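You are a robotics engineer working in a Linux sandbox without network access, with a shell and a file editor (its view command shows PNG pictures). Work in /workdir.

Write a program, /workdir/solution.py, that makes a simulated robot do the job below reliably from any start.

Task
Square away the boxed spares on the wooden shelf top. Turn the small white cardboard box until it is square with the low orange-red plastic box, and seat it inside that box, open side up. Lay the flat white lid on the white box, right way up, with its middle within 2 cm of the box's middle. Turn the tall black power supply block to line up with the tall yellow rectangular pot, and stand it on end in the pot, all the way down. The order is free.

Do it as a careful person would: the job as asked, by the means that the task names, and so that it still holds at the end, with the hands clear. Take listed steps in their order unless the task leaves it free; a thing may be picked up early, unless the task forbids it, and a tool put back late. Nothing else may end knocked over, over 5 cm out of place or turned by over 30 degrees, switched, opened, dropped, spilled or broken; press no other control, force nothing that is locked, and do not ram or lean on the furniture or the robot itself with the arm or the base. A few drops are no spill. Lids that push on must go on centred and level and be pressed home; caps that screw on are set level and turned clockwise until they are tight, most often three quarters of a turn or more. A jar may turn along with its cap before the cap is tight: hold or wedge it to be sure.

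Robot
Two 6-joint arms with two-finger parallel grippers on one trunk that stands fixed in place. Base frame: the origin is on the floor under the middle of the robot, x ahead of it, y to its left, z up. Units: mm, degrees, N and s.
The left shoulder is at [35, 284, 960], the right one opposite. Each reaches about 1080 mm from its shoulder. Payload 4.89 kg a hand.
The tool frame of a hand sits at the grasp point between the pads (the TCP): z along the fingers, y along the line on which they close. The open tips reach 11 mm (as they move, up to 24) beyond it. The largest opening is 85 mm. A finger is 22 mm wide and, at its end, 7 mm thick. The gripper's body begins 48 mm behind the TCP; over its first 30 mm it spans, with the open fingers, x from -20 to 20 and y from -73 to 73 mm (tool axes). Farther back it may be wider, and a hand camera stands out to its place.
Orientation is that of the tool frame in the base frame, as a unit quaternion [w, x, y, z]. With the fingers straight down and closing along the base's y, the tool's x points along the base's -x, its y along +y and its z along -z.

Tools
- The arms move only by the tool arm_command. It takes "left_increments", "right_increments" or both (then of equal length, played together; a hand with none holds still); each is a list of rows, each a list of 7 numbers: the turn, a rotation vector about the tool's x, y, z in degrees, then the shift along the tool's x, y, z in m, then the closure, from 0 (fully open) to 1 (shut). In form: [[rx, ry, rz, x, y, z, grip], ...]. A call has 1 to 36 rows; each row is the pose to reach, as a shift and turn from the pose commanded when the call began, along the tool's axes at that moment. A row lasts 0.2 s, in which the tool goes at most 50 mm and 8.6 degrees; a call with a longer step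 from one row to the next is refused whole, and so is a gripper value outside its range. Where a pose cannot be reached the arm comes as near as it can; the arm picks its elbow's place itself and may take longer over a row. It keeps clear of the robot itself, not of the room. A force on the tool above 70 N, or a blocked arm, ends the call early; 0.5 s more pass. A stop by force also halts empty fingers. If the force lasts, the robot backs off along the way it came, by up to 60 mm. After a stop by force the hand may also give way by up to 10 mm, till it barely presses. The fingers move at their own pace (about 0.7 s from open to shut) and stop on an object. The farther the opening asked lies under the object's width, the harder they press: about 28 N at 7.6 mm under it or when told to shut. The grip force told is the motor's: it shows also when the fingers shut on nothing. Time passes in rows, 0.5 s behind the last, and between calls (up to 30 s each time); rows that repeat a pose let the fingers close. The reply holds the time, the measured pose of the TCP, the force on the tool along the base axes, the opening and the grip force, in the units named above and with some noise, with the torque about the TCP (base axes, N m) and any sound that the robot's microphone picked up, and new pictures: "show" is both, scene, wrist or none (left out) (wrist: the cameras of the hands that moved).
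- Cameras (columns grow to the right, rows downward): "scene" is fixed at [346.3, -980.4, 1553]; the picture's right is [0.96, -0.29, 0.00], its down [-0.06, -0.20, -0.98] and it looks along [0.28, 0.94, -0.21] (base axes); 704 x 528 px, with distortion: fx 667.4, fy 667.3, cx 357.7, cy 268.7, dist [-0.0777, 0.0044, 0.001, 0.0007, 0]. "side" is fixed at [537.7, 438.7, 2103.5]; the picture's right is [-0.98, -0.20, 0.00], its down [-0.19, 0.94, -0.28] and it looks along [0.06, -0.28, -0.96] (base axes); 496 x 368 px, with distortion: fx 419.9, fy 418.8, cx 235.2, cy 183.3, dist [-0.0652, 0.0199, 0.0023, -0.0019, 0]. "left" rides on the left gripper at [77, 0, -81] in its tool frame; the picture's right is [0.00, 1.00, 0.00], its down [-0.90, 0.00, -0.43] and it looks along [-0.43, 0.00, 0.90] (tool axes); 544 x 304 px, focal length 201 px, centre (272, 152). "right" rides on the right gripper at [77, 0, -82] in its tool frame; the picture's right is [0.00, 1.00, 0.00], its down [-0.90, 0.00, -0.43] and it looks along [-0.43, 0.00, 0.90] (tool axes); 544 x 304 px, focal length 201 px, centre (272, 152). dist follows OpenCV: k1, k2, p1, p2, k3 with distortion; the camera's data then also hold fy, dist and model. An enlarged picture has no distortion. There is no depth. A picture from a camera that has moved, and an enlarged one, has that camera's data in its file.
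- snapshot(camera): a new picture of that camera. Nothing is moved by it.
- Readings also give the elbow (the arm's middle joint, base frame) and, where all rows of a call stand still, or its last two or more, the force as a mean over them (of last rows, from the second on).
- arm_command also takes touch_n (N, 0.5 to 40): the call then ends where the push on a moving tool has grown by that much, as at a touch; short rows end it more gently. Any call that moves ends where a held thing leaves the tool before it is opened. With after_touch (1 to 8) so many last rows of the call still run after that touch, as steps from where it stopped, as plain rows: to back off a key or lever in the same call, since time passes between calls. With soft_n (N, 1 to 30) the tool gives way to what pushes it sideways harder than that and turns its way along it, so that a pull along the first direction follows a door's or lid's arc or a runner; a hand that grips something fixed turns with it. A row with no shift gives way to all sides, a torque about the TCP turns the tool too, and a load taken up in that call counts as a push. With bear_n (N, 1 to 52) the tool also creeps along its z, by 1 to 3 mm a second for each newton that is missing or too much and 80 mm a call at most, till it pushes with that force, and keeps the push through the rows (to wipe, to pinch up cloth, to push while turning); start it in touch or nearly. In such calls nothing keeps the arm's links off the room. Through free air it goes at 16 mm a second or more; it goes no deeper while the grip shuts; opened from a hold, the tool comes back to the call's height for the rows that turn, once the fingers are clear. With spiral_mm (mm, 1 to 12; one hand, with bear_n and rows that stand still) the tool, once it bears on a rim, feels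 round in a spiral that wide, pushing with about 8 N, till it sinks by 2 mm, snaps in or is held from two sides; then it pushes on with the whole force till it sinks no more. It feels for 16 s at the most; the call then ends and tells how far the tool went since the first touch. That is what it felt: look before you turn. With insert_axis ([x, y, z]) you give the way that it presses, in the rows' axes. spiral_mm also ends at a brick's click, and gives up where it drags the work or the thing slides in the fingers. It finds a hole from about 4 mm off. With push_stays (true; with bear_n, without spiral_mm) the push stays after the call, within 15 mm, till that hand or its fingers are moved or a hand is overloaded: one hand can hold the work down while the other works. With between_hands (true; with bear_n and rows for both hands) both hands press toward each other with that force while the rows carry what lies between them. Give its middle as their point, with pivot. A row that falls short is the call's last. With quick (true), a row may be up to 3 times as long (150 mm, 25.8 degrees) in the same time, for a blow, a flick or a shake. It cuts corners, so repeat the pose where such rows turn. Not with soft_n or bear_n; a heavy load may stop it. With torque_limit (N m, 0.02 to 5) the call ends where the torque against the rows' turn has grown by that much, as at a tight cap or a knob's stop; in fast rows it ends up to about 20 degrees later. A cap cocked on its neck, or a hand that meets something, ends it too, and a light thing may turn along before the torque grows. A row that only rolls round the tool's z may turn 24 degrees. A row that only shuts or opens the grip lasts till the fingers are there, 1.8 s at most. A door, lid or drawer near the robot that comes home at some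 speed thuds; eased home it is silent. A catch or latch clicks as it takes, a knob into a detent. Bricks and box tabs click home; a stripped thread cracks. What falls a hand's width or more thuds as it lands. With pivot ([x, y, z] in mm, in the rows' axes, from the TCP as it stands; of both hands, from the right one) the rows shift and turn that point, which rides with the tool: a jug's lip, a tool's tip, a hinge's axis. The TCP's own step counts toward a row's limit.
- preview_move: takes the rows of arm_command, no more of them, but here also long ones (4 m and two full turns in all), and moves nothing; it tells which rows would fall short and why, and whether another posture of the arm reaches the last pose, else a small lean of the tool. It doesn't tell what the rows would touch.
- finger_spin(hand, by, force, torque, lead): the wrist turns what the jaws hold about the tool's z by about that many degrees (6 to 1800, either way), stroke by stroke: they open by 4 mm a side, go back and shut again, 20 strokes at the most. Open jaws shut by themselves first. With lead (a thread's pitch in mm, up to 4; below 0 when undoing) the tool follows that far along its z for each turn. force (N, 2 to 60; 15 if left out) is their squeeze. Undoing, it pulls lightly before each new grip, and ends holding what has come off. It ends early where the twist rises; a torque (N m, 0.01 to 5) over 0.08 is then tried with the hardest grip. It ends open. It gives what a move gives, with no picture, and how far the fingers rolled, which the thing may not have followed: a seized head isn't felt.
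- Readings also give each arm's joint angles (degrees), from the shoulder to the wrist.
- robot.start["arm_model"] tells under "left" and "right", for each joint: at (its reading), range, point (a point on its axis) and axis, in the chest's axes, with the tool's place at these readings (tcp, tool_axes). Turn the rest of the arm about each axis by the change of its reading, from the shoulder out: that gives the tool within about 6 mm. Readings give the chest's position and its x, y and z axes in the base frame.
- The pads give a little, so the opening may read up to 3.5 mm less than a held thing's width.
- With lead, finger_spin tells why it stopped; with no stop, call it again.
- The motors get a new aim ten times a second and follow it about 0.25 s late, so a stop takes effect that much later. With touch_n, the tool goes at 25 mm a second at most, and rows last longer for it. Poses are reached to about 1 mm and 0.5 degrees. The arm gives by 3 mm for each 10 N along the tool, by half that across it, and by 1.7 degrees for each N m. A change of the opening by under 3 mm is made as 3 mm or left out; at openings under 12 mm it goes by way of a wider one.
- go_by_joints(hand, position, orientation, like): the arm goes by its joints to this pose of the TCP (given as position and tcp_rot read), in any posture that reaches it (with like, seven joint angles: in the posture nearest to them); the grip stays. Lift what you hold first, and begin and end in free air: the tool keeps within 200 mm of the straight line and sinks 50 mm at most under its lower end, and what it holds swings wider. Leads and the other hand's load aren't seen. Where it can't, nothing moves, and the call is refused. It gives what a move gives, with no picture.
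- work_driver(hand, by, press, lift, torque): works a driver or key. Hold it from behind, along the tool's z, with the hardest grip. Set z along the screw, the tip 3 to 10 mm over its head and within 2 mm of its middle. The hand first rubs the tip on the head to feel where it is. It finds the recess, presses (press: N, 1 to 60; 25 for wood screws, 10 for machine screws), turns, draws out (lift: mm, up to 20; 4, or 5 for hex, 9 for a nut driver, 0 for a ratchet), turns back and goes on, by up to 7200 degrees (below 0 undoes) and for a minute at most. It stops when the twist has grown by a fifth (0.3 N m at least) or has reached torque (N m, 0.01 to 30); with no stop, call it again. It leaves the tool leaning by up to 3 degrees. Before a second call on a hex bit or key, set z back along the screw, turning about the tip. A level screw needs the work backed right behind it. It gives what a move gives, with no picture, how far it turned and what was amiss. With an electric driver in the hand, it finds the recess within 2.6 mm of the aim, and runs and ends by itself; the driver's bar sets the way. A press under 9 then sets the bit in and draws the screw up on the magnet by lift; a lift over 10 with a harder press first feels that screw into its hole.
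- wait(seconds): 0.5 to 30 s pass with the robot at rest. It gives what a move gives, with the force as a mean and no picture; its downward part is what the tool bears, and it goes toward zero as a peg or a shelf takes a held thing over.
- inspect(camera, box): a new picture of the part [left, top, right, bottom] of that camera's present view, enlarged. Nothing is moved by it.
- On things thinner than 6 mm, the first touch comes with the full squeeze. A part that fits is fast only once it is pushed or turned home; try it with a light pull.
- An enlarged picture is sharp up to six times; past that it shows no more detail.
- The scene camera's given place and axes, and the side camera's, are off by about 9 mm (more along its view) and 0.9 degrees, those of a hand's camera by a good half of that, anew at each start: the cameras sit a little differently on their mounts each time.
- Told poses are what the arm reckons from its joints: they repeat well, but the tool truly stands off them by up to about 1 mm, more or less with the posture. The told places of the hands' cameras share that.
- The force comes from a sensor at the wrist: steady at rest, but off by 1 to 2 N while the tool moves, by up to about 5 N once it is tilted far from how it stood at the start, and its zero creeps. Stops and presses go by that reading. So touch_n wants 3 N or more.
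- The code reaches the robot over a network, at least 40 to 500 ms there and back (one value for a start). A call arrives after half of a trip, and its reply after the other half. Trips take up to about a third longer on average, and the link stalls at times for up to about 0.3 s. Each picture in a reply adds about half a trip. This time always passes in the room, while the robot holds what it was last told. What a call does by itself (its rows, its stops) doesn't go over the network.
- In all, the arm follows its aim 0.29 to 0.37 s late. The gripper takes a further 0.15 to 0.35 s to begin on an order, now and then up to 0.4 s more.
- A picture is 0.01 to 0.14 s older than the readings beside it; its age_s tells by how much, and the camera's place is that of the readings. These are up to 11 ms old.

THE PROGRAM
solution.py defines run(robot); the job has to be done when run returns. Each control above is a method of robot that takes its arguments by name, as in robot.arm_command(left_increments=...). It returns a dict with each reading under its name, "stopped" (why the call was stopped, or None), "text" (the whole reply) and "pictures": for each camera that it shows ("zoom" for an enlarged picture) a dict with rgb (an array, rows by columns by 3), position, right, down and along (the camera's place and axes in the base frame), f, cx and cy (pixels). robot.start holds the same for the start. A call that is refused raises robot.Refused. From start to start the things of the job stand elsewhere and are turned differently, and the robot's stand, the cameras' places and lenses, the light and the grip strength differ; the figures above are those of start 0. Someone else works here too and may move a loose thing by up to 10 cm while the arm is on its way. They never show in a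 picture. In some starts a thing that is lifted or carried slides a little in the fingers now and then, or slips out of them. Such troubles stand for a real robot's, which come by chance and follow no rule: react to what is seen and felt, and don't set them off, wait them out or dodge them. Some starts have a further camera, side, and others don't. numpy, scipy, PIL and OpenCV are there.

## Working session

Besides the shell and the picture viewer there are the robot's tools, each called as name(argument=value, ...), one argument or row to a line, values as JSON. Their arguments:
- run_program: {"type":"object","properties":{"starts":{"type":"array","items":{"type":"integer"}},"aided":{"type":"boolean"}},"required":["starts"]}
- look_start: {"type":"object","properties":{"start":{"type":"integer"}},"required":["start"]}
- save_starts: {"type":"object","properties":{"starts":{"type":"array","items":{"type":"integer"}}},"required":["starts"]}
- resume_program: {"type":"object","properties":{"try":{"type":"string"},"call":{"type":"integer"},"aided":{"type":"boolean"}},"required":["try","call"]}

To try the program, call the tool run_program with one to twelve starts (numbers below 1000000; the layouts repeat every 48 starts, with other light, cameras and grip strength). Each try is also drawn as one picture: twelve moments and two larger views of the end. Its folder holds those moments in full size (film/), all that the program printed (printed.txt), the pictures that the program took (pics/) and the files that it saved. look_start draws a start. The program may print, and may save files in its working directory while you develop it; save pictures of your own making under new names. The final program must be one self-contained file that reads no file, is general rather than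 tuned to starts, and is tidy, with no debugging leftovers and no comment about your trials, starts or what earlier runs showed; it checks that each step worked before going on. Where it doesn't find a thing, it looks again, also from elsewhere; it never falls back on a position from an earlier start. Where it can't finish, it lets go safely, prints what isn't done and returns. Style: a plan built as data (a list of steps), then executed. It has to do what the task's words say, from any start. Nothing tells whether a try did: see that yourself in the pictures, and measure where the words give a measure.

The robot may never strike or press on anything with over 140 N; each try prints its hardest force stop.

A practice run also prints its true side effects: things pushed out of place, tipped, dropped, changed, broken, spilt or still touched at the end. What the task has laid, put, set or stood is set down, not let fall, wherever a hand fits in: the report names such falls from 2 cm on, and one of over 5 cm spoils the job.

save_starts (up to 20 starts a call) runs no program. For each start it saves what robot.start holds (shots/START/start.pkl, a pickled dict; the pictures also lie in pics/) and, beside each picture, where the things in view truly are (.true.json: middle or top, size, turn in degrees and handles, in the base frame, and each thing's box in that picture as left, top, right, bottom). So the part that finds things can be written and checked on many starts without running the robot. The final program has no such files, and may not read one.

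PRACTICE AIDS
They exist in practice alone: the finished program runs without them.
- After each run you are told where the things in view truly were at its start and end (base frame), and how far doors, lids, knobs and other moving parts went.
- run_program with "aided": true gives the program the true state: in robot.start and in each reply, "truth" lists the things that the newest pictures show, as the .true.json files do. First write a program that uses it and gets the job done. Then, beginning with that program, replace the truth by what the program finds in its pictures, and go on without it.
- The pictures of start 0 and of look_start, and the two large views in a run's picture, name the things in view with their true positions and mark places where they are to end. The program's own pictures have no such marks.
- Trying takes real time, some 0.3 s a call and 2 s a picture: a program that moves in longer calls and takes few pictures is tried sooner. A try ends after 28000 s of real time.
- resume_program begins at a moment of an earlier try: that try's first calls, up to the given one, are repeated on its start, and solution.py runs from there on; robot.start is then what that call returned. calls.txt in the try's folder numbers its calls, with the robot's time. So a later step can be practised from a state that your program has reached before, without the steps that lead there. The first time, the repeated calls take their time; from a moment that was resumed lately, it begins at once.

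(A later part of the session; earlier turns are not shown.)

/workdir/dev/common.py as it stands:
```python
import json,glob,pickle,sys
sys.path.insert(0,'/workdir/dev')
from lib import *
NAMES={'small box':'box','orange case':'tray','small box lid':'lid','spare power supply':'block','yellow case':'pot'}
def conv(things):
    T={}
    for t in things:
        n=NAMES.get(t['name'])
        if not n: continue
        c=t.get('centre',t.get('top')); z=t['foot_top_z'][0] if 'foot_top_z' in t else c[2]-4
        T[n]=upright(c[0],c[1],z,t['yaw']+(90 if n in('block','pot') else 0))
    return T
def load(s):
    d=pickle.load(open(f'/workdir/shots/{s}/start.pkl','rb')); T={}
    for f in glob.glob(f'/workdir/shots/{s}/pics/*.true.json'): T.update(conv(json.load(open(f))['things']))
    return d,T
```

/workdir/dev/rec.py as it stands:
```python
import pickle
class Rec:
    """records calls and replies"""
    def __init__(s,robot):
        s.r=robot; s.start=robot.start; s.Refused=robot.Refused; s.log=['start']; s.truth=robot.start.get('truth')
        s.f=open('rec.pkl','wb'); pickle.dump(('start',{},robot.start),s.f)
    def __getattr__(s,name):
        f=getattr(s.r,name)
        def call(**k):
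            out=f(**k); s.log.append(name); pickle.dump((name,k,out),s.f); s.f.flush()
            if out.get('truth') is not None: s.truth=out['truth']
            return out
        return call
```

```bash
cd /workdir; sed -n 1560,2090p dev/lib.py
```

```text
        """Take an empty hand to where its camera looks at the point; False where it cannot get there."""
        body = self.body
        rest = body.rest_of_robot(hand)
        posture = viewpoint(self.room, body.arms[hand], point, rest if others is None else np.vstack([rest, others]),
                            mirrored(wish, hand), body.joints(hand), screens)
        if posture is None:
            return False
        try:
            body.travel(hand, posture)
        except Trouble as trouble:
            print(trouble)
            return False
        return True

    def adopt(self, fit):
        self.room.things.update(fit.things)
        self.calibration = fit.calibration
        self.room.top = SHELF_HEIGHT + fit.calibration.values[24]

    def survey(self):
        """Find all things of the job and map what else stands near them."""
        room, views = self.room, []
        start_views = [self.view(camera, self.first_pictures[camera]) for camera in self.cameras]
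        fixed_views = [view for view in start_views if view.camera not in HANDS]
        for hand in HANDS:
            self.body.park(hand)
        guesses = [frame[:3, 3] for _, frame
                   in likely_poses(start_views, "tray", {}, pose((600, 0, room.top)), 800, count=1)]
        for point in guesses + [turn(UP * bearing) @ (720, 0, room.top) for bearing in SWEEP_BEARINGS]:
            for hand in HANDS:
                views += [self.snapshot(hand) for wish in SURVEY_WISHES if self.aim(hand, point + UP * 50, wish)]
                self.body.park(hand)
            if self.spot("tray", views, point) > SURE_SUPPORT:
                break
        else:
            raise Trouble(f"cannot find the {KINDS['tray'].name}")
        centre = room.things["tray"][:3, 3]
        supports = {name: self.spot(name, views, centre) for name in ("pot", "box", "lid")}
        sure = ["tray", *(name for name, support in supports.items() if support > SURE_SUPPORT)]
        first_seen = [(name, room.things[name]) for name in sure]
        fixed_views = [view for view in fixed_views if self.align_camera(view, views, sure)]
        self.cameras = [*HANDS, *(view.camera for view in fixed_views)]
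        self.spot("block", views + fixed_views, centre)

        close_ups = []
        for names, wishes in ((("lid", "box"), CLOSER_WISHES[:2]), (("block", "pot"), CLOSER_WISHES[:2])):
            names = [name for name in names if name in room.things]
            point = np.mean([middle(name, room.things[name]) for name in names] or [centre], axis=0)
            for hand in HANDS:
                for wish in wishes:
                    if self.aim(hand, point, wish):
                        views.append(self.snapshot(hand))
                        close_ups += self.close_ups(names + ["tray"] * (wish is wishes[0]), room.things, [hand])
                self.body.park(hand)
        for name in KINDS:
            self.spot(name, views + fixed_views, centre)
        fit = fit_outlines(views + close_ups + fixed_views, room.things, dict.fromkeys(room.things, RESTING),
                           Calibration(self.calibration.values))
        self.adopt(fit)
        self.find_again([name for name in KINDS if fit.support.get(name, 0) < SURE_SUPPORT])
        self.calibration.apply(views)
        room.clutter = clutter_distances(views, [*room.things.items(), *first_seen], room.top)
        room.note_footprints()

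    def align_camera(self, view, hand_views, names):
        """Find a fixed camera's mounting error from the things that the hands' cameras have measured."""
        things = {name: self.room.things[name] for name in names}
        things = fit_outlines(hand_views, things, dict.fromkeys(names, RESTING), self.calibration).things
        fit = fit_outlines([view], things, dict.fromkeys(names, KNOWN), self.calibration, WIDE_REACHES)
        aligned = sum(support > 0.5 for support in fit.support.values()) >= 2
        if aligned:
            slot = Calibration.slot(view.camera)
            self.calibration.values[slot] = fit.calibration.values[slot]
            self.calibration.apply([view])
        return aligned

    def search(self, name, views, around, radius):
        """The support and the pose with which the views show the thing best, on the shelf or in or on another."""
        room, others = self.room, self.room.known(name)
        starts = likely_poses(views, name, others, pose((*around[:2], room.top)), radius)
        if name in room.things:
            starts.append((0.3, room.things[name]))
        if room.shelf:
            if name in CONTAINERS:
                holder = KINDS[CONTAINERS[name]]
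                rim = room.things[CONTAINERS[name]] @ pose(UP * holder.size[2])
                starts += likely_poses(views, name, others, rim, 80, count=2, sunk=holder.size[2] - holder.floor)
            if name == "lid":
                leaning = [option for other in ("tray", "box") for plane in rim_planes(other, room.things[other])
                           for option in likely_poses(views, name, others, plane, 130, count=1)]
                starts += sorted(leaning, key=lambda option: -option[0])[:14]

        def best_of(tries):
            """The fit that has most merit, with its start's score and whether it was free to tilt; or None."""
            fits = [(fit_outlines(views, {**others, name: start}, {name: LOOSE if loose else RESTING},
                                  self.calibration, FAR_REACHES, room.lid_upturned), score, loose)
                    for (score, start), loose in tries if loose or self.stands_level(start)]
            fits.sort(key=lambda option: 0.08 * option[2] - 0.4 * option[1] - option[0].support[name])
            return next((option for option in fits if self.plausible(name, option[0].things, views)), None)

        best = best_of(itertools.product(starts, (False, True) if room.shelf else (False,)))
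        if best is None:
            return 0, None
        fit, score, loose = best
        turned = [(score, fit.things[name] @ upright(0, 0, 0, yaw)) for yaw in (0, -SEARCH_SWING, SEARCH_SWING)]
        fit = (best_of(itertools.product(turned, [loose])) or best)[0]
        return fit.support[name], self.settled(name, fit.things[name])

    def spot(self, name, views, around):
        """Put the thing where the views show it best; returns its support."""
        support, frame = self.search(name, views, around, 550)
        if frame is not None:
            self.room.things[name] = frame
        return support

    def stands_level(self, frame):
        return tilt_of(frame) < 0.5 and frame[2, 3] < self.room.top + 6

    def settled(self, name, frame):
        """The pose made level and put on the shelf or on a container's floor, where it very nearly stands so."""
        floors = [KINDS[other].floor for other in holders(self.room, name, frame) if not KINDS[name].floor]
        level = self.room.top + max(floors, default=0)
        if tilt_of(frame) < 3 and abs(frame[2, 3] - level) < 6:
            return upright(*frame[:2, 3], level, yaw_of(frame))
        return frame

    def plausible(self, name, things, views):
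        """Whether the thing can be where things has it: not within the shelf or another thing, nor a bare rim."""
        frame = things[name]
        points = place(frame, skin(name)[:, :3])
        if points[:, 2].min() < self.room.top - 6:
            return False
        if name == "lid" and any(through_wall(points, other, things[other]) for other in things.keys() & NESTING[name]):
            return False
        for other in things.keys() - {name, *NESTING[name]}:
            if box_distance(middle(name, frame), things[other], KINDS[other].size) < 5:
                return False
        if name != "lid" or "box" not in things:
            return True
        off = inverse(things["box"] @ pose(UP * RIM_AS_LID)) @ frame
        over_opening = np.linalg.norm(off[:3, 3]) < 15 and tilt_of(off) < 10
        return not over_opening or off[2, 3] > 1.5 and evenness(views, things) > LEAST_EVENNESS

    def check(self, guesses, resting):
        """Look from where the cameras are; the things seen at the guessed poses are refined, adopted and returned."""
        room = self.room
        things = {**room.known(), **guesses}
        lidded = "box" in guesses and "lid" in things \
            and box_distance(things["lid"][:3, 3], things["box"], KINDS["box"].size) < 5
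        names = [*guesses, "lid"] if lidded and "lid" not in guesses else [*guesses]
        views = self.close_ups(names, things)
        freedoms = {name: resting if self.stands_level(things[name]) else LOOSE for name in names}
        fit = fit_outlines(views, things, freedoms, self.calibration, NEAR_REACHES, room.lid_upturned)
        if "lid" in names and shows_plug(views, fit.things) is (not room.lid_upturned):
            turned = fit_outlines(views, things, freedoms, self.calibration, NEAR_REACHES, not room.lid_upturned)
            if turned.support["lid"] > SURE_SUPPORT and self.plausible("lid", turned.things, views):
                fit, room.lid_upturned = turned, not room.lid_upturned
        seen = [name for name in names if fit.support[name] > SURE_SUPPORT and fit.doubt[name] < SURE_DOUBT
                and self.plausible(name, fit.things, views)]
        if seen == names:
            self.adopt(fit)
        room.things.update({name: self.settled(name, fit.things[name]) for name in seen})
        if lidded and "lid" in seen and "box" not in seen:
            off = inverse(seat(room, "box")) @ room.things["lid"]
            if fit.in_view["box"] < LEAST_IN_VIEW or np.linalg.norm(off[:3, 3]) < 5 and tilt_of(off) < 4:
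                seen.append("box")
        room.lost.difference_update(seen)
        return seen

    def confirm(self, names, resting=STEADY):
        """Check things where they are believed to be; returns those that are not seen there."""
        seen = self.check({name: self.room.things[name] for name in names}, resting)
        return [name for name in names if name not in seen]

    def locate(self, names):
        self.find_again(self.confirm(names, RESTING))

    def find_again(self, names):
        """Look for things from more and more places, keeping the hands off all that they may have been moved to."""
        room, views, guesses = self.room, [], {}
        for name in names:
            room.things.setdefault(name, room.things["tray"])
        room.lost.update(names)
        for attempt, wish in enumerate(2 * CLOSER_WISHES):
            names = [name for name in names if name in room.lost]
            if not names:
                return
            last_seen = room.things[names[0]]
            point = middle(names[0], guesses.get(names[0], last_seen) if attempt % 2 else last_seen)
            for hand in HANDS:
                self.aim(hand, point, np.add(wish, (25 * attempt, 0, 0, 0)), screens=self.body.rest_of_robot(hand))
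            if attempt == 0 and not self.confirm(names, RESTING):
                return
            views = [view for view in views if view.camera in HANDS][-4:] + list(map(self.snapshot, self.cameras))
            for name in names:
                if name in room.lost:
                    _, guess = self.search(name, views, room.things[name][:3, 3], 200 + 50 * attempt)
                    if guess is not None:
                        guesses[name] = guess
                        self.check({name: guess}, RESTING)
        missing = [KINDS[name].name for name in names if name in room.lost]
        if missing:
            raise Trouble(f"cannot find the {' and the '.join(missing)}")

    def catch_up(self, name):
        """Look for a thing that seems to have moved, without moving the hands."""
        views = list(map(self.snapshot, self.cameras))
        support, guess = self.search(name, views, self.room.things[name][:3, 3], 160)
        if support > 0.4:
            self.check({name: guess}, RESTING)

    def follow_held(self, hand, name, in_hand, target):
        """Measure a held thing, and the target along with it.

        Returns the tool's pose in the thing's frame, and whether the target may still be where it was.
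        """
        room, tool = self.room, self.body.tool(hand)
        expected = room.things[name] = tool @ inverse(in_hand)
        views = self.close_ups([name, *[target] * bool(target)], room.things)
        best = None
        for sink, swing in ((0, 0), (10, 0), (20, 0), (30, 0), (8, 8), (8, -8), (8, 16), (8, -16)):
            start = shifted(tool @ pose(rotation=turn((0, swing, 0))) @ inverse(in_hand), -sink * UP)
            freedoms = {name: pinched(tool, start), **({target: STEADY} if target else {})}
            fit = fit_outlines(views, {**room.things, name: start}, freedoms, self.calibration, NEAR_REACHES,
                               room.lid_upturned)
            if best is None or fit.support[name] > best.support[name] + 0.04:
                best = fit
            if best.support[name] > 0.8:
                break
        target_seen = not target or best.support[target] > 0.45
        if best.support[name] > 0.5 and target_seen:
            self.adopt(best)
        else:
            room.things[name] = best.things[name] if best.support[name] > 0.5 else expected
        return inverse(room.things[name]) @ tool, target_seen or best.in_view[target] < LEAST_IN_VIEW


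def joined(boxes, box, shape):
    """The picture boxes with one more, merged into the last where that costs little enlargement."""
    if boxes:
        both = np.array([np.minimum(boxes[-1][0], box[0]), np.maximum(boxes[-1][1], box[1])])
        last, new, merged = ((np.ptp(each, axis=0) / shape).max() for each in (boxes[-1], box, both))
        if merged < max(1.5 * max(last, new), 0.2):
            return boxes[:-1] + [both]
    return boxes + [box]


# ---------------------------------------------------------------- the job

@dataclass(frozen=True)
class Step:
    """Put thing in or on target, square with it. slack is how far it may end off its seat: along, across, up, tilt."""
    text: str
    thing: str
    target: str
    slack: tuple
    after: str | None = None


PLAN = [
    Step("stand the power supply in the yellow pot", "block", "pot", slack=(14, 24, 5, 4)),
    Step("seat the white box in the orange-red box", "box", "tray", slack=(10, 14, 5, 4)),
    Step("lay the lid on the white box", "lid", "box", slack=(8, 8, 3.5, 4), after="box"),
]
ACTIONS = {
    "lift": ("approach", "grip", "lift", "carry", "lower", "ease_in", "release"),
    "turn over": ("approach", "grip", "lift", "turn_over", "release"),
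    "swivel": ("approach", "grip", "swivel", "release"),
    "drag": ("approach", "drag", "release"),
}
YAW_SLACK = 6
ROUNDS = 3
ATTEMPTS = 8
MOST_SLIDES = 2
SQUEEZES = {"block": 9, "box": 5, "lid": 5}
LEAST_HOLDS = {"block": 24, "box": 14, "lid": 4.5}
AIM_TOLERANCES = {"block": 2.5, "box": 1.5, "lid": 0.5}
SHORTEST_LEG = 25
COMMITTED = 70
SIDESTEPS = (0, 1, -1, 0)
CAUGHT_TILT = 1.8


class Job:
    """Carries out the steps of the plan."""

    def __init__(self, robot):
        self.room = Room()
        self.body = Body(robot, self.room)
        self.eyes = Eyes(self.body)
        self.move = None
        self.aloft = False
        self.fallen = set()

    def is_done(self, step):
        """Look at the step's things and tell whether they stand as they should."""
        self.eyes.locate([step.thing, step.target])
        self.room.note_footprints()
        off = inverse(seat(self.room, step.target)) @ self.room.things[step.thing]
        seated = (np.abs([*off[:3, 3], tilt_of(off)]) < step.slack).all() and abs(wrap(yaw_of(off), 180)) < YAW_SLACK
        return seated and not self.room.upturned(step.thing)

    def perform(self, step):
        """Work at a step till it is seen to be done; False where it cannot be done for now."""
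        slides = 0
        for _ in range(ATTEMPTS):
            try:
                done = self.is_done(step)
                if done and step.thing not in self.fallen:
                    return True
                self.move = plan_next_move(self.room, self.body.arms, step.thing, step.target, slides < MOST_SLIDES)
                if self.move is None:
                    return done
                slides += self.move.descent is None
                for action in ACTIONS[self.move.style]:
                    getattr(self, action)()
            except Trouble as trouble:
                print(f"{step.text}: {trouble}")
                if self.move is None:
                    break
                self.let_go()
        return False

    def post_watch(self):
        """Put the idle hand where its camera sees the move, clear of the working arm."""
        move, idle = self.move, other_hand(self.move.hand)
        arm = self.body.arms[move.hand]
        tools = np.vstack([move.approach[[0, -1]], move.retreat[-1:], move.carry[::3], move.carry[-1:],
                           move.retreat[:1]])
        swept = whole_arm(arm, arm.joints(tools))
        point = place(move.goal, UP * KINDS[move.name].size[2] * 0.7)
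        self.eyes.aim(idle, point, WATCH_WISH, swept.reshape(-1, 4) + (0, 0, 0, 15), np.vstack(swept[-2:]))

    def approach(self):
        """Bring the open fingers round the thing, making sure on the way that it is still there."""
        move, body, room = self.move, self.body, self.room
        planned, upturned = room.things[move.name], room.upturned(move.name)
        body.park(other_hand(move.hand))
        body.asked_opening[move.hand] = move.opening
        body.travel(move.hand, body.arms[move.hand].joints(move.approach[0])[0])
        self.post_watch()
        for stretch in (move.approach, move.approach[-1:]):
            unseen = self.eyes.confirm([move.name])
            if unseen or apart(planned, room.things[move.name])[0] > 8 or room.upturned(move.name) != upturned:
                raise Trouble(f"the {KINDS[move.name].name} is not seen as it was")
            body.go(move.hand, room.things[move.name] @ inverse(planned) @ stretch, pace=6, touch_n=7)

    def holds(self):
        return self.body.opening(self.move.hand) > self.body.asked_opening[self.move.hand] + 2

    def grip(self):
        move, body = self.move, self.body
        width = KINDS[move.name].size[1]
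        body.set_jaws(move.hand, width - SQUEEZES[move.name] - 2 * PLUG_INSET * self.room.upturned(move.name))
        body.wait()
        if not self.holds() or move.style != "swivel" and body.opening(move.hand) > width + 6:
            raise Trouble(f"the grip on the {KINDS[move.name].name} is not right")

    def swivel(self):
        self.body.go(self.move.hand, self.move.carry, pace=8, touch_n=25)

    def drag(self):
        move, body = self.move, self.body
        body.command(move.hand, np.tile(body.tool(move.hand), (10, 1, 1)), bear_n=4)
        offset = (body.tool(move.hand) - move.carry[0])[:3, 3]
        body.follow(move.hand, [shifted(tool, offset) for tool in move.carry[1:]], pace=3, bear_n=4)

    def lift(self):
        move, body = self.move, self.body
        self.aloft = True
        frame = self.room.things[move.name]
        rise = (lifted(self.room, move.name, frame) - frame)[:3, 3]
        body.go(move.hand, [shifted(body.tool(move.hand), rise)], pace=10)

    def turn_over(self):
        move, body = self.move, self.body
        body.go(move.hand, move.carry, pace=20)
        self.room.lid_upturned = False
        body.follow(move.hand, move.descent, pace=4, touch_n=5)

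    def review(self):
        """Look at the held thing and its target, and fit the rest of the move to what is seen."""
        move, room, name = self.move, self.room, self.move.name
        if not self.holds():
            raise Trouble(f"the {KINDS[name].name} has slipped out")
        in_hand, target_stays = self.eyes.follow_held(move.hand, name, move.grasp.tool, move.target)
        self.move = replace(move, grasp=replace(move.grasp, tool=in_hand))
        if not target_stays:
            self.eyes.catch_up(move.target)
        goal = move.goal
        if move.target and hold_depth(name, in_hand) < LEAST_HOLDS[name] \
                and np.linalg.norm((room.things[name] - goal)[:2, 3]) > COMMITTED:
            raise Trouble(f"the {KINDS[name].name} has slid too far in the fingers")
        if move.target:
            goal = min(both_ends(seat(room, move.target)), key=lambda end: apart(end, move.goal)[1])
        descent, retreat = (goal @ inverse(move.goal) @ tools @ inverse(move.grasp.tool) @ in_hand
                            for tools in (move.descent, move.retreat))
        distance, angle = apart(descent[0], move.descent[0])
        self.move = replace(self.move, goal=goal, descent=descent, retreat=retreat)
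        if distance > 5 or angle > 4:
            self.replan([goal], move.target)

    def replan(self, goals, target):
        """Plan anew how to take the held thing to the first of the goals that can be reached."""
        move, body = self.move, self.body
        for parked in (False, True):
            if parked:
                body.park(other_hand(move.hand))
            for goal in goals:
                _, stretches = plan_delivery(self.room, body.arms[move.hand], body.rest_of_robot(move.hand), move.name,
                                             move.grasp, body.tool(move.hand), goal)
                if stretches:
                    carry, descent, retreat = stretches
                    self.move = replace(move, target=target, goal=goal, carry=carry, descent=descent, retreat=retreat)
                    return
        raise Trouble(f"no way to put the {KINDS[move.name].name} down as it is held")

    def carry(self):
        """Take the held thing over its goal, in short legs wherever a slide could make it hit something."""
        for _ in range(40):
            self.review()
            move = self.move
            if not len(move.carry):
                return
            load = carried(move.carry @ inverse(move.grasp.tool), skin(move.name))
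            load[..., 2] = np.maximum(load[..., 2] - possible_sag(move.name, move.grasp.tool), self.room.top + 5)
            tight = self.room.thing_gaps(load, [move.name]).min(axis=1) < 8
            travelled = np.linalg.norm(load[..., :2] - load[0, :, :2], axis=-1).max(axis=1)
            count = max(np.append(tight, True).argmax(), np.append(travelled > SHORTEST_LEG, True).argmax(), 1)
            self.move = replace(move, carry=move.carry[count:])
            self.body.go(move.hand, move.carry[:count], pace=20)
        raise Trouble("the way does not come to an end")

    def lower(self):
        """Line the held thing up over its goal and lower it till it rests there."""
        body, hand, name = self.body, self.move.hand, self.move.name
        for sidestep in SIDESTEPS:
            for _ in range(4):
                distance, angle = apart(body.tool(hand), self.move.descent[0])
                if max(distance, angle) < AIM_TOLERANCES[name]:
                    break
                body.go(hand, self.move.descent[:1], pace=10)
                self.carry()
            descent = shifted(self.move.descent, sidestep * self.move.goal[:3, 1])
            body.follow(hand, [*descent, shifted(descent[-1], -5 * UP)], pace=4, touch_n=5)
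            if not self.holds():
                raise Trouble(f"the {KINDS[name].name} has slipped out")
            in_hand = self.move.grasp.tool
            if self.move.target == "box" or (body.tool(hand) - descent[-1])[2, 3] > 3:
                in_hand = self.eyes.follow_held(hand, name, in_hand, self.move.target)[0]
            self.room.things[name] = body.tool(hand) @ inverse(in_hand)
            if (self.room.things[name] - self.move.goal)[2, 3] < 6:
                return
            body.go(hand, self.move.descent[:1], pace=10)
            self.carry()
        raise Trouble(f"the {KINDS[name].name} does not go all the way down")

    def ease_in(self):
        """A lid tilts where one end of its plug has caught on the rim; shift it toward its low end."""
        move, frame = self.move, self.room.things[self.move.name]
        if move.target == "box" and tilt_of(frame) > CAUGHT_TILT:
            downhill = frame[:3, 2] * (1, 1, 0) / np.linalg.norm(frame[:2, 2])
            raised = shifted(self.body.tool(move.hand), 1.5 * UP)
            self.body.go(move.hand, [raised, shifted(raised, 2.5 * downhill)], pace=2)

    def release(self):
        move, body = self.move, self.body
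        body.set_jaws(move.hand, move.opening)
        body.wait()
        self.aloft = False
        self.fallen.discard(move.name)
        self.room.things[move.name] = move.goal
        offset = (body.tool(move.hand) - move.retreat[0])[:3, 3]
        body.go(move.hand, [shifted(tool, offset) for tool in move.retreat[1:]], pace=10)
        self.move = None

    def let_go(self):
        """Set down whatever is held, and draw the hand back."""
        body, room, hand, name = self.body, self.room, self.move.hand, self.move.name
        if not self.aloft:
            room.shunned.append(self.move.approach[-1])
        body.wait()
        if self.aloft and self.holds():
            try:
                self.replan(rest_spots(room, name, room.things[name])[:40], None)
                self.carry()
                self.lower()
                self.release()
                return
            except Trouble as trouble:
                print(trouble)
            if self.holds():
                body.follow(hand, [shifted(body.tool(hand), -250 * UP)], pace=4, touch_n=5)
        if self.aloft:
            below = body.tool(hand) @ inverse(self.move.grasp.tool)
            room.things[name] = upright(*below[:2, 3], room.top, yaw_of(below))
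            self.fallen.add(name)
        opening = self.move.opening
        self.move, self.aloft = None, False
        body.set_jaws(hand, opening)
        way = way_in(room, body.arms[hand], body.rest_of_robot(hand), name, body.tool(hand), opening)[1]
        body.follow(hand, [body.tool(hand) @ pose((0, 0, -50))] if way is None else way[::-1], pace=6, touch_n=10)
        body.wait(2)

    def withdraw(self):
        for hand in HANDS:
            try:
                self.body.park(hand)
            except Trouble as trouble:
                print(trouble)


def run(robot):
    job, done = Job(robot), set()
    try:
        job.eyes.survey()
        for _ in range(ROUNDS):
            for step in PLAN:
                if step.thing not in done and (step.after is None or step.after in done) and job.perform(step):
                    done.add(step.thing)
            done = {step.thing for step in PLAN if step.thing in done and job.is_done(step)}
            if len(done) == len(PLAN):
                break
    except Trouble as trouble:
        print(trouble)
    job.withdraw()
    for step in PLAN:
        if step.thing not in done:
            print(f"Not done: {step.text}.")
```

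run_program(
  starts=[96],
  aided=true,
)

```text
start 96: the program ran to its end; ended at 479 s after 308 calls; force stops 0; side effects: none; picture: runs/036_start96/film.png
truly, at the start (base frame, mm): small box middle [670.0, 294.0, 1142.0], turned -82.0 degrees; orange case top [737.0, 154.0, 1104.0], turned 50.0 degrees; small box lid middle [665.0, 497.0, 1105.0], turned 15.0 degrees; spare power supply middle [756.0, -70.0, 1197.0], turned -130.0 degrees; yellow case top [910.0, 68.0, 1104.0], turned -45.0 degrees; plastic box middle [737.0, 154.0, 1127.0], turned 50.0 degrees
truly, at the end (base frame, mm): small box middle [737.0, 153.0, 1146.0], turned -129.0 degrees; orange case top [737.0, 154.0, 1104.0], turned 50.0 degrees; small box lid middle [738.0, 154.0, 1186.0], turned 51.0 degrees; spare power supply middle [910.0, 68.0, 1201.0], turned -45.0 degrees; yellow case top [910.0, 68.0, 1104.0], turned -45.0 degrees
seat the white box in the orange-red box: the white box is not seen as it was
```

run_program(
  starts=[78,79,72,98,99,100,101],
  aided=true,
)

```text
start 78: the program ran to its end; ended at 280 s after 258 calls; force stops 0; side effects: none; picture: runs/037_start78/film.png
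truly, at the start (base frame, mm): small box middle [791.0, 89.0, 1142.0], turned -25.0 degrees; orange case top [800.0, -46.0, 1104.0], turned 9.0 degrees; small box lid middle [820.0, 229.0, 1105.0], turned -30.0 degrees; spare power supply middle [659.0, -39.0, 1197.0], turned -170.0 degrees; yellow case top [746.0, -228.0, 1104.0], turned 132.0 degrees; storage pot middle [746.0, -228.0, 1165.0], turned 132.0 degrees
truly, at the end (base frame, mm): small box middle [800.0, -46.0, 1146.0], turned 9.0 degrees; orange case top [800.0, -46.0, 1104.0], turned 9.0 degrees; small box lid middle [801.0, -46.0, 1186.0], turned 9.0 degrees; spare power supply middle [744.0, -228.0, 1201.0], turned 133.0 degrees; yellow case top [746.0, -228.0, 1104.0], turned 132.0 degrees
seat the white box in the orange-red box: the white box is not seen as it was

start 79: the program ran to its end; ended at 364 s after 245 calls; force stops 0; side effects: none; picture: runs/037_start79/film.png
truly, at the start (base frame, mm): small box middle [531.0, -339.0, 1142.0], turned 58.0 degrees; orange case top [505.0, -505.0, 1104.0], turned -87.0 degrees; small box lid middle [739.0, -210.0, 1105.0], turned -30.0 degrees; spare power supply middle [372.0, -730.0, 1197.0], turned -106.0 degrees; yellow case top [540.0, -702.0, 1104.0], turned 81.0 degrees; plastic box middle [505.0, -505.0, 1127.0], turned -87.0 degrees
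truly, at the end (base frame, mm): small box middle [506.0, -505.0, 1146.0], turned 94.0 degrees; orange case top [505.0, -505.0, 1104.0], turned -87.0 degrees; small box lid middle [506.0, -505.0, 1186.0], turned -86.0 degrees; spare power supply middle [541.0, -704.0, 1201.0], turned -98.0 degrees; yellow case top [540.0, -702.0, 1104.0], turned 81.0 degrees; plastic box middle [505.0, -505.0, 1127.0], turned -87.0 degrees; storage pot middle [540.0, -702.0, 1165.0], turned 81.0 degrees

start 72: the program ran to its end; ended at 529 s after 270 calls; force stops 0; side effects: none; picture: runs/037_start72/film.png
truly, at the start (base frame, mm): small box middle [590.0, 142.0, 1142.0], turned 95.0 degrees; orange case top [824.0, 51.0, 1104.0], turned -88.0 degrees; small box lid middle [573.0, 328.0, 1105.0], turned 15.0 degrees; spare power supply middle [844.0, -198.0, 1197.0], turned 100.0 degrees; yellow case top [945.0, -38.0, 1104.0], turned -45.0 degrees
truly, at the end (base frame, mm): small box middle [824.0, 51.0, 1146.0], turned 92.0 degrees; orange case top [824.0, 51.0, 1104.0], turned -88.0 degrees; small box lid middle [824.0, 51.0, 1186.0], turned 92.0 degrees; spare power supply middle [944.0, -37.0, 1201.0], turned 135.0 degrees; yellow case top [945.0, -38.0, 1104.0], turned -45.0 degrees

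start 98: the program ran to its end; ended at 484 s after 425 calls; force stops 0; side effects: none; picture: runs/037_start98/film.png
truly, at the start (base frame, mm): small box middle [689.0, 263.0, 1142.0], turned -39.0 degrees; orange case top [670.0, 38.0, 1104.0], turned 58.0 degrees; small box lid middle [666.0, 425.0, 1105.0], turned 15.0 degrees; spare power supply middle [769.0, -188.0, 1197.0], turned -156.0 degrees; yellow case top [849.0, -86.0, 1104.0], turned -71.0 degrees; plastic box middle [670.0, 38.0, 1127.0], turned 58.0 degrees
truly, at the end (base frame, mm): small box middle [671.0, 38.0, 1146.0], turned 58.0 degrees; orange case top [670.0, 38.0, 1104.0], turned 58.0 degrees; small box lid middle [670.0, 39.0, 1186.0], turned 58.0 degrees; spare power supply middle [848.0, -86.0, 1201.0], turned -72.0 degrees; yellow case top [849.0, -86.0, 1104.0], turned -71.0 degrees
lay the lid on the white box: the white lid does not go all the way down

start 99: the program ran to its end; ended at 364 s after 267 calls; force stops 0; side effects: none; picture: runs/037_start99/film.png
truly, at the start (base frame, mm): small box middle [624.0, 118.0, 1142.0], turned 46.0 degrees; orange case top [734.0, 67.0, 1104.0], turned -41.0 degrees; small box lid middle [562.0, 357.0, 1105.0], turned 15.0 degrees; spare power supply middle [784.0, -70.0, 1197.0], turned -114.0 degrees; yellow case top [910.0, -3.0, 1104.0], turned -45.0 degrees
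truly, at the end (base frame, mm): small box middle [734.0, 66.0, 1146.0], turned -42.0 degrees; orange case top [734.0, 67.0, 1104.0], turned -41.0 degrees; small box lid middle [735.0, 66.0, 1186.0], turned -42.0 degrees; spare power supply middle [909.0, -3.0, 1201.0], turned -45.0 degrees; yellow case top [910.0, -3.0, 1104.0], turned -45.0 degrees
stand the power supply in the yellow pot: the power supply has slid too far in the fingers

start 100: the program ran to its end; ended at 319 s after 273 calls; force stops 0; side effects: none; picture: runs/037_start100/film.png
truly, at the start (base frame, mm): small box middle [601.0, 133.0, 1142.0], turned 14.0 degrees; orange case top [828.0, 41.0, 1104.0], turned 56.0 degrees; small box lid middle [665.0, 370.0, 1105.0], turned 15.0 degrees; spare power supply middle [842.0, -226.0, 1197.0], turned 127.0 degrees; yellow case top [945.0, -38.0, 1104.0], turned -45.0 degrees
truly, at the end (base frame, mm): small box middle [829.0, 41.0, 1146.0], turned 55.0 degrees; orange case top [827.0, 39.0, 1104.0], turned 56.0 degrees; small box lid middle [828.0, 40.0, 1186.0], turned 55.0 degrees; spare power supply middle [944.0, -37.0, 1201.0], turned 135.0 degrees; yellow case top [945.0, -38.0, 1104.0], turned -45.0 degrees
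stand the power supply in the yellow pot: the right hand did not get there: stopped in row 13 (right hand): the held thing left the tool; the commanded pose is now the measured one
seat the white box in the orange-red box: the white box is not seen as it was

start 101: the program ran to its end; ended at 293 s after 248 calls; force stops 0; side effects: none; picture: runs/037_start101/film.png
truly, at the start (base frame, mm): small box middle [595.0, 198.0, 1142.0], turned -55.0 degrees; orange case top [758.0, 77.0, 1104.0], turned -122.0 degrees; small box lid middle [605.0, 358.0, 1105.0], turned 15.0 degrees; spare power supply middle [829.0, -121.0, 1197.0], turned -55.0 degrees; yellow case top [910.0, -3.0, 1104.0], turned -45.0 degrees
truly, at the end (base frame, mm): small box middle [757.0, 77.0, 1146.0], turned -121.0 degrees; orange case top [758.0, 77.0, 1104.0], turned -122.0 degrees; small box lid middle [757.0, 76.0, 1186.0], turned 59.0 degrees; spare power supply middle [909.0, -1.0, 1201.0], turned -45.0 degrees; yellow case top [910.0, -3.0, 1104.0], turned -45.0 degrees
```

```bash
cd /workdir; cat dev/brief.sh; W=220 dev/brief.sh runs/037_start98 | tail -90
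```

```text
#!/bin/bash
for d in "$@"; do echo "== $d"; awk '/survey top/{f=1} f' $d/log.txt | grep -E "MOVE|TROUBLE|search|replan|stop|lower|failed|cpu|Error|survey|MISS|DROP|is_done True lid|follow_held False|slid ([4-9]|[1-9][0-9])\." | grep -v "changed by as much" | sed -E 's/\(([-0-9. ]+) y([-0-9.]+) t[0-9.]+\/[0-9]+\)/(\1)/g' | cut -c1-${W:-170}; done
== runs/037_start98
#47 survey top 1099.9 t=85.3
MOVE lift block  tilt 0 None l t60 b18 z183 l0 h22 e43 c4.2 allow 0
#72 lower [0.3 0.4 0. ]
MOVE lift block  tilt 0 pot r t45 b0 z183 l6 h159 e18 c7.2 allow 0
#125 lower [-0.8  0.2  0.8]
#133 check MISS {'box'} ls box s0.00/0.0 d28.3(0.2 -0.5 0.4) tray s0.83/64.0 d1.0(0.1 -1.3 0.0)
MOVE lift box  tilt 0 tray l t35 b0 z79 l0 h79 e25 c2.6 allow 0
#190 lower [0.2 0.4 0.5]
MOVE lift lid  tilt 0 box l t25 b2 z24 l0 h36 e29 c3.5 allow 0
#262 replan l t21 b5 z24 l0 h36 e30 c3.5
#306 lower TROUBLE the white lid does not go all the way down
#307 replan l t19 b6 z24 l0 h22 e33 c3.5
#343 lower [ 1.1 -0.1 -0. ]
MOVE lift lid  tilt 0 box l t5 b2 z22 l0 h36 e24 c3.8 allow 0
#408 lower [ 0.3 -0.1  4.3]
#414 is_done True lid true [0.3 1.4 0. ] y0 t0 seen [ 0.2 -1.1  0.4] t0.6
#423 is_done True lid true [0.3 1.4 0. ] y0 t0 seen [ 0.2 -1.1  0.3] t0.6
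cpu 46 pics 284 rss 394
```

```bash
cd /workdir; cat dev/dbg.py
```

```text
"""debug harness: logs fits against the truth, records all calls"""
import sys,pickle,time,traceback
import lib
from common import *
from rec import Rec
RESUME=None; NO_SIDE=False; DROPS=None; SEED=0
def install(robot):
    if NO_SIDE: robot.start['pictures'].pop('side',None)
    R=Rec(robot); log=open('log.txt','w'); T={}; RAW={}
    def P(*a): print(*a,file=log,flush=True)
    def upd():
        if R.truth:
            T.update(conv(R.truth)); RAW.update({NAMES[t['name']]:t for t in R.truth if t['name'] in NAMES})
    og=Rec.__getattr__
    class R2(Rec):
        def __getattr__(s,name):
            f=og(s,name)
            def call(**k):
                o=f(**k); upd()
                if o.get('stopped'): P(f'     #{len(s.log)-1} stop',o['stopped'][:75])
                return o
            return call
    R.__class__=R2; upd()
    def e(n,F):
        if n not in RAW: return ''
        t=RAW[n]; c=np.array(t['centre']) if 'centre' in t else np.array(t['top'])+UP*(KINDS[n].size[2]/2-4)
        d=middle(n,F)-c
        return f"({d[0]:.1f} {d[1]:.1f} {d[2]:.1f} y{wrap(yaw_of(F)-yaw_of(T[n]),180):.1f} t{tilt_of(F):.1f}/{t.get('tilt',0)})"
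    last=[None,None,None]; alt=[None]
    of=lib.fit_outlines
    def fit(views,things,freedoms,*a):
        f=of(views,things,freedoms,*a)
        last[:]=f,views,freedoms
        return f
    lib.fit_outlines=fit
    def fs():
        f,v,_=last
        return ''.join(x.camera[0] if x.camera!='side' else 'd' for x in v)+' '+' '.join(f"{n} s{f.support[n]:.2f}/{f.in_view[n]} d{f.doubt[n]:.1f}{e(n,f.things[n])}" for n in f.support)
    def wrapm(cls,name,after):
        o=getattr(cls,name)
        def w(s,*a,**k):
            try: r=o(s,*a,**k)
            except Trouble as t: P(f'#{len(R.log)-1} {name} TROUBLE',str(t)[:150]); raise
            m=after(s,r,*a)
            if m is not None: P(f'#{len(R.log)-1} {name}',m)
            return r
        setattr(cls,name,w)
    wrapm(lib.Eyes,'check',lambda s,r,g,*a:('ok ' if set(g)<=set(r) else f'MISS {set(g)-set(r)} ')+fs()+(' ev%.2f'%evenness(last[1],last[0].things)+' UP'*s.room.lid_upturned+' plug%s'%shows_plug(last[1],last[0].things) if 'lid' in last[0].support else ''))
    wrapm(lib.Eyes,'adopt',lambda s,r,f:None if s.room.shelf else fs())
    wrapm(lib.Eyes,'follow_held',lambda s,r,h,n,g,t:f'{r[1]} '+fs()+' -> '+e(n,s.room.things[n])+' slid %.1f %.1f'%apart(r[0],g))
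    wrapm(lib.Eyes,'search',lambda s,r,n,*a:f'{n} {r[0]:.2f} '+(e(n,r[1]) if r[1] is not None else 'none'))
    wrapm(lib.Eyes,'align_camera',lambda s,r,v,*a:f'{r} '+fs())
    wrapm(lib.Eyes,'aim',lambda s,r,*a:None if r else 'failed')
    def sv(s,r):
        pickle.dump((s.room.things,s.room.clutter,s.room.top,s.calibration),open('room.pkl','wb')); return f'top {s.room.top:.1f} t={s.body.readings["time_s"]}'
    wrapm(lib.Eyes,'survey',sv)
    wrapm(lib.Eyes,'find_again',lambda s,r,n:None)
    from t_plan import desc
    def rel(s,st):
        if st.thing not in T or st.target not in T: return ''
        room=Room(); room.things=T; o=inverse(seat(room,st.target))@T[st.thing]; b=inverse(seat(s.room,st.target))@s.room.things[st.thing]
        return f"{st.thing} true {o[:3,3].round(1)} y{wrap(yaw_of(o),180):.0f} t{RAW[st.thing].get('tilt')} seen {b[:3,3].round(1)} t{tilt_of(b):.1f}"
    wrapm(lib.Job,'is_done',lambda s,r,st:f'{r} '+rel(s,st))
    oa=lib.Job.approach
    def ap(s): P('MOVE',s.move.style,s.move.name,'UP'*s.room.upturned(s.move.name),'tilt',RAW.get(s.move.name,{}).get('tilt'),s.move.target,desc(s.move,s.body.arms),'allow',s.room.clutter_allowance); return oa(s)
    lib.Job.approach=ap
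    if DROPS:
        import random; rnd=random.Random(int(abs(robot.start['left_position'][0])*10)+SEED); left=[DROPS[1]]; oc=lib.Job.carry
        lib.PLAN[:]=[st for st in lib.PLAN if st.thing in DROPS[2]]
        def carry(s):
            m=s.move
            if m.name==DROPS[0] and m.target and left[0] and len(m.carry):
                fine=np.vstack([line(a,b,step=3) for a,b in zip([s.body.tool(m.hand),*m.carry],m.carry)])
                d=np.linalg.norm(((fine@inverse(m.grasp.tool))-m.goal)[:,:2,3],axis=1); want=rnd.uniform(*DROPS[3])
                k=max(2,np.argmax(d<want)); left[0]-=1
                s.body.go(m.hand,fine[1:k+1],pace=20); off=inverse(m.goal)@s.body.tool(m.hand)@inverse(m.grasp.tool)
                s.body.set_jaws(m.hand,KINDS[m.name].size[1]+6); s.body.wait(1.5); s.eyes.snapshot('scene'); s.eyes.snapshot('left'); s.eyes.snapshot('right')
                t=RAW[m.name]; P('DROP at',off[:3,3].round(),'->',place(inverse(m.goal),t['centre']).round(),'tilt',t.get('tilt'),'yaw %.0f'%wrap(yaw_of(T[m.name])-yaw_of(m.goal),180))
                s.body.asked_opening[m.hand]=KINDS[m.name].size[1]+6
                raise Trouble('dropped')
            return oc(s)
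        lib.Job.carry=carry
    for n in ('approach','grip','lift','turn_over','drag','swivel','carry','release','let_go'): wrapm(lib.Job,n,lambda s,r:None)
    wrapm(lib.Job,'lower',lambda s,r:f"{(s.body.tool(s.move.hand)-s.move.descent[-1])[:3,3].round(1)}")
    wrapm(lib.Job,'replan',lambda s,r,*a:desc(s.move,s.body.arms))
    return R,P
def resume(robot):
    now=robot.start; first=pickle.load(open(f'/workdir/runs/{RESUME[0]}/rec.pkl','rb'))[2]
    class Shim:
        start=first; Refused=robot.Refused
        def __getattr__(s,n): return getattr(robot,n)
    def survey(s):
        s.room.things,s.room.clutter,s.room.top,s.calibration=pickle.load(open(f'/workdir/runs/{RESUME[0]}/room.pkl','rb'))
        s.room.note_footprints(); s.body.wait()
        for c in s.cameras:
            for n,f in conv(s.body.robot.snapshot(camera=c)['truth']).items():
                s.room.things[n]=upright(*f[:2,3],s.room.top+4*(f[2,3]>1102 and n!=RESUME[2]),yaw_of(f))
        for h in HANDS:
            s.body.asked_opening[h]=min(85,s.body.opening(h)+8); s.body.follow(h,[shifted(s.body.tool(h),UP*40*(s.body.tool(h)[2,3]<1330))])
    lib.Eyes.survey=survey; lib.PLAN[:]=[st for st in lib.PLAN if st.thing in RESUME[1]]
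    return Shim()
def run(robot):
    if RESUME: robot=resume(robot)
    R,P=install(robot); t0=time.process_time()
    try: lib.run(R)
    except Exception: P(traceback.format_exc()); raise
    finally: P('cpu',round(time.process_time()-t0),'pics',sum(n in('snapshot','inspect') for n in R.log),'rss',__import__('resource').getrusage(0).ru_maxrss//1024)
```

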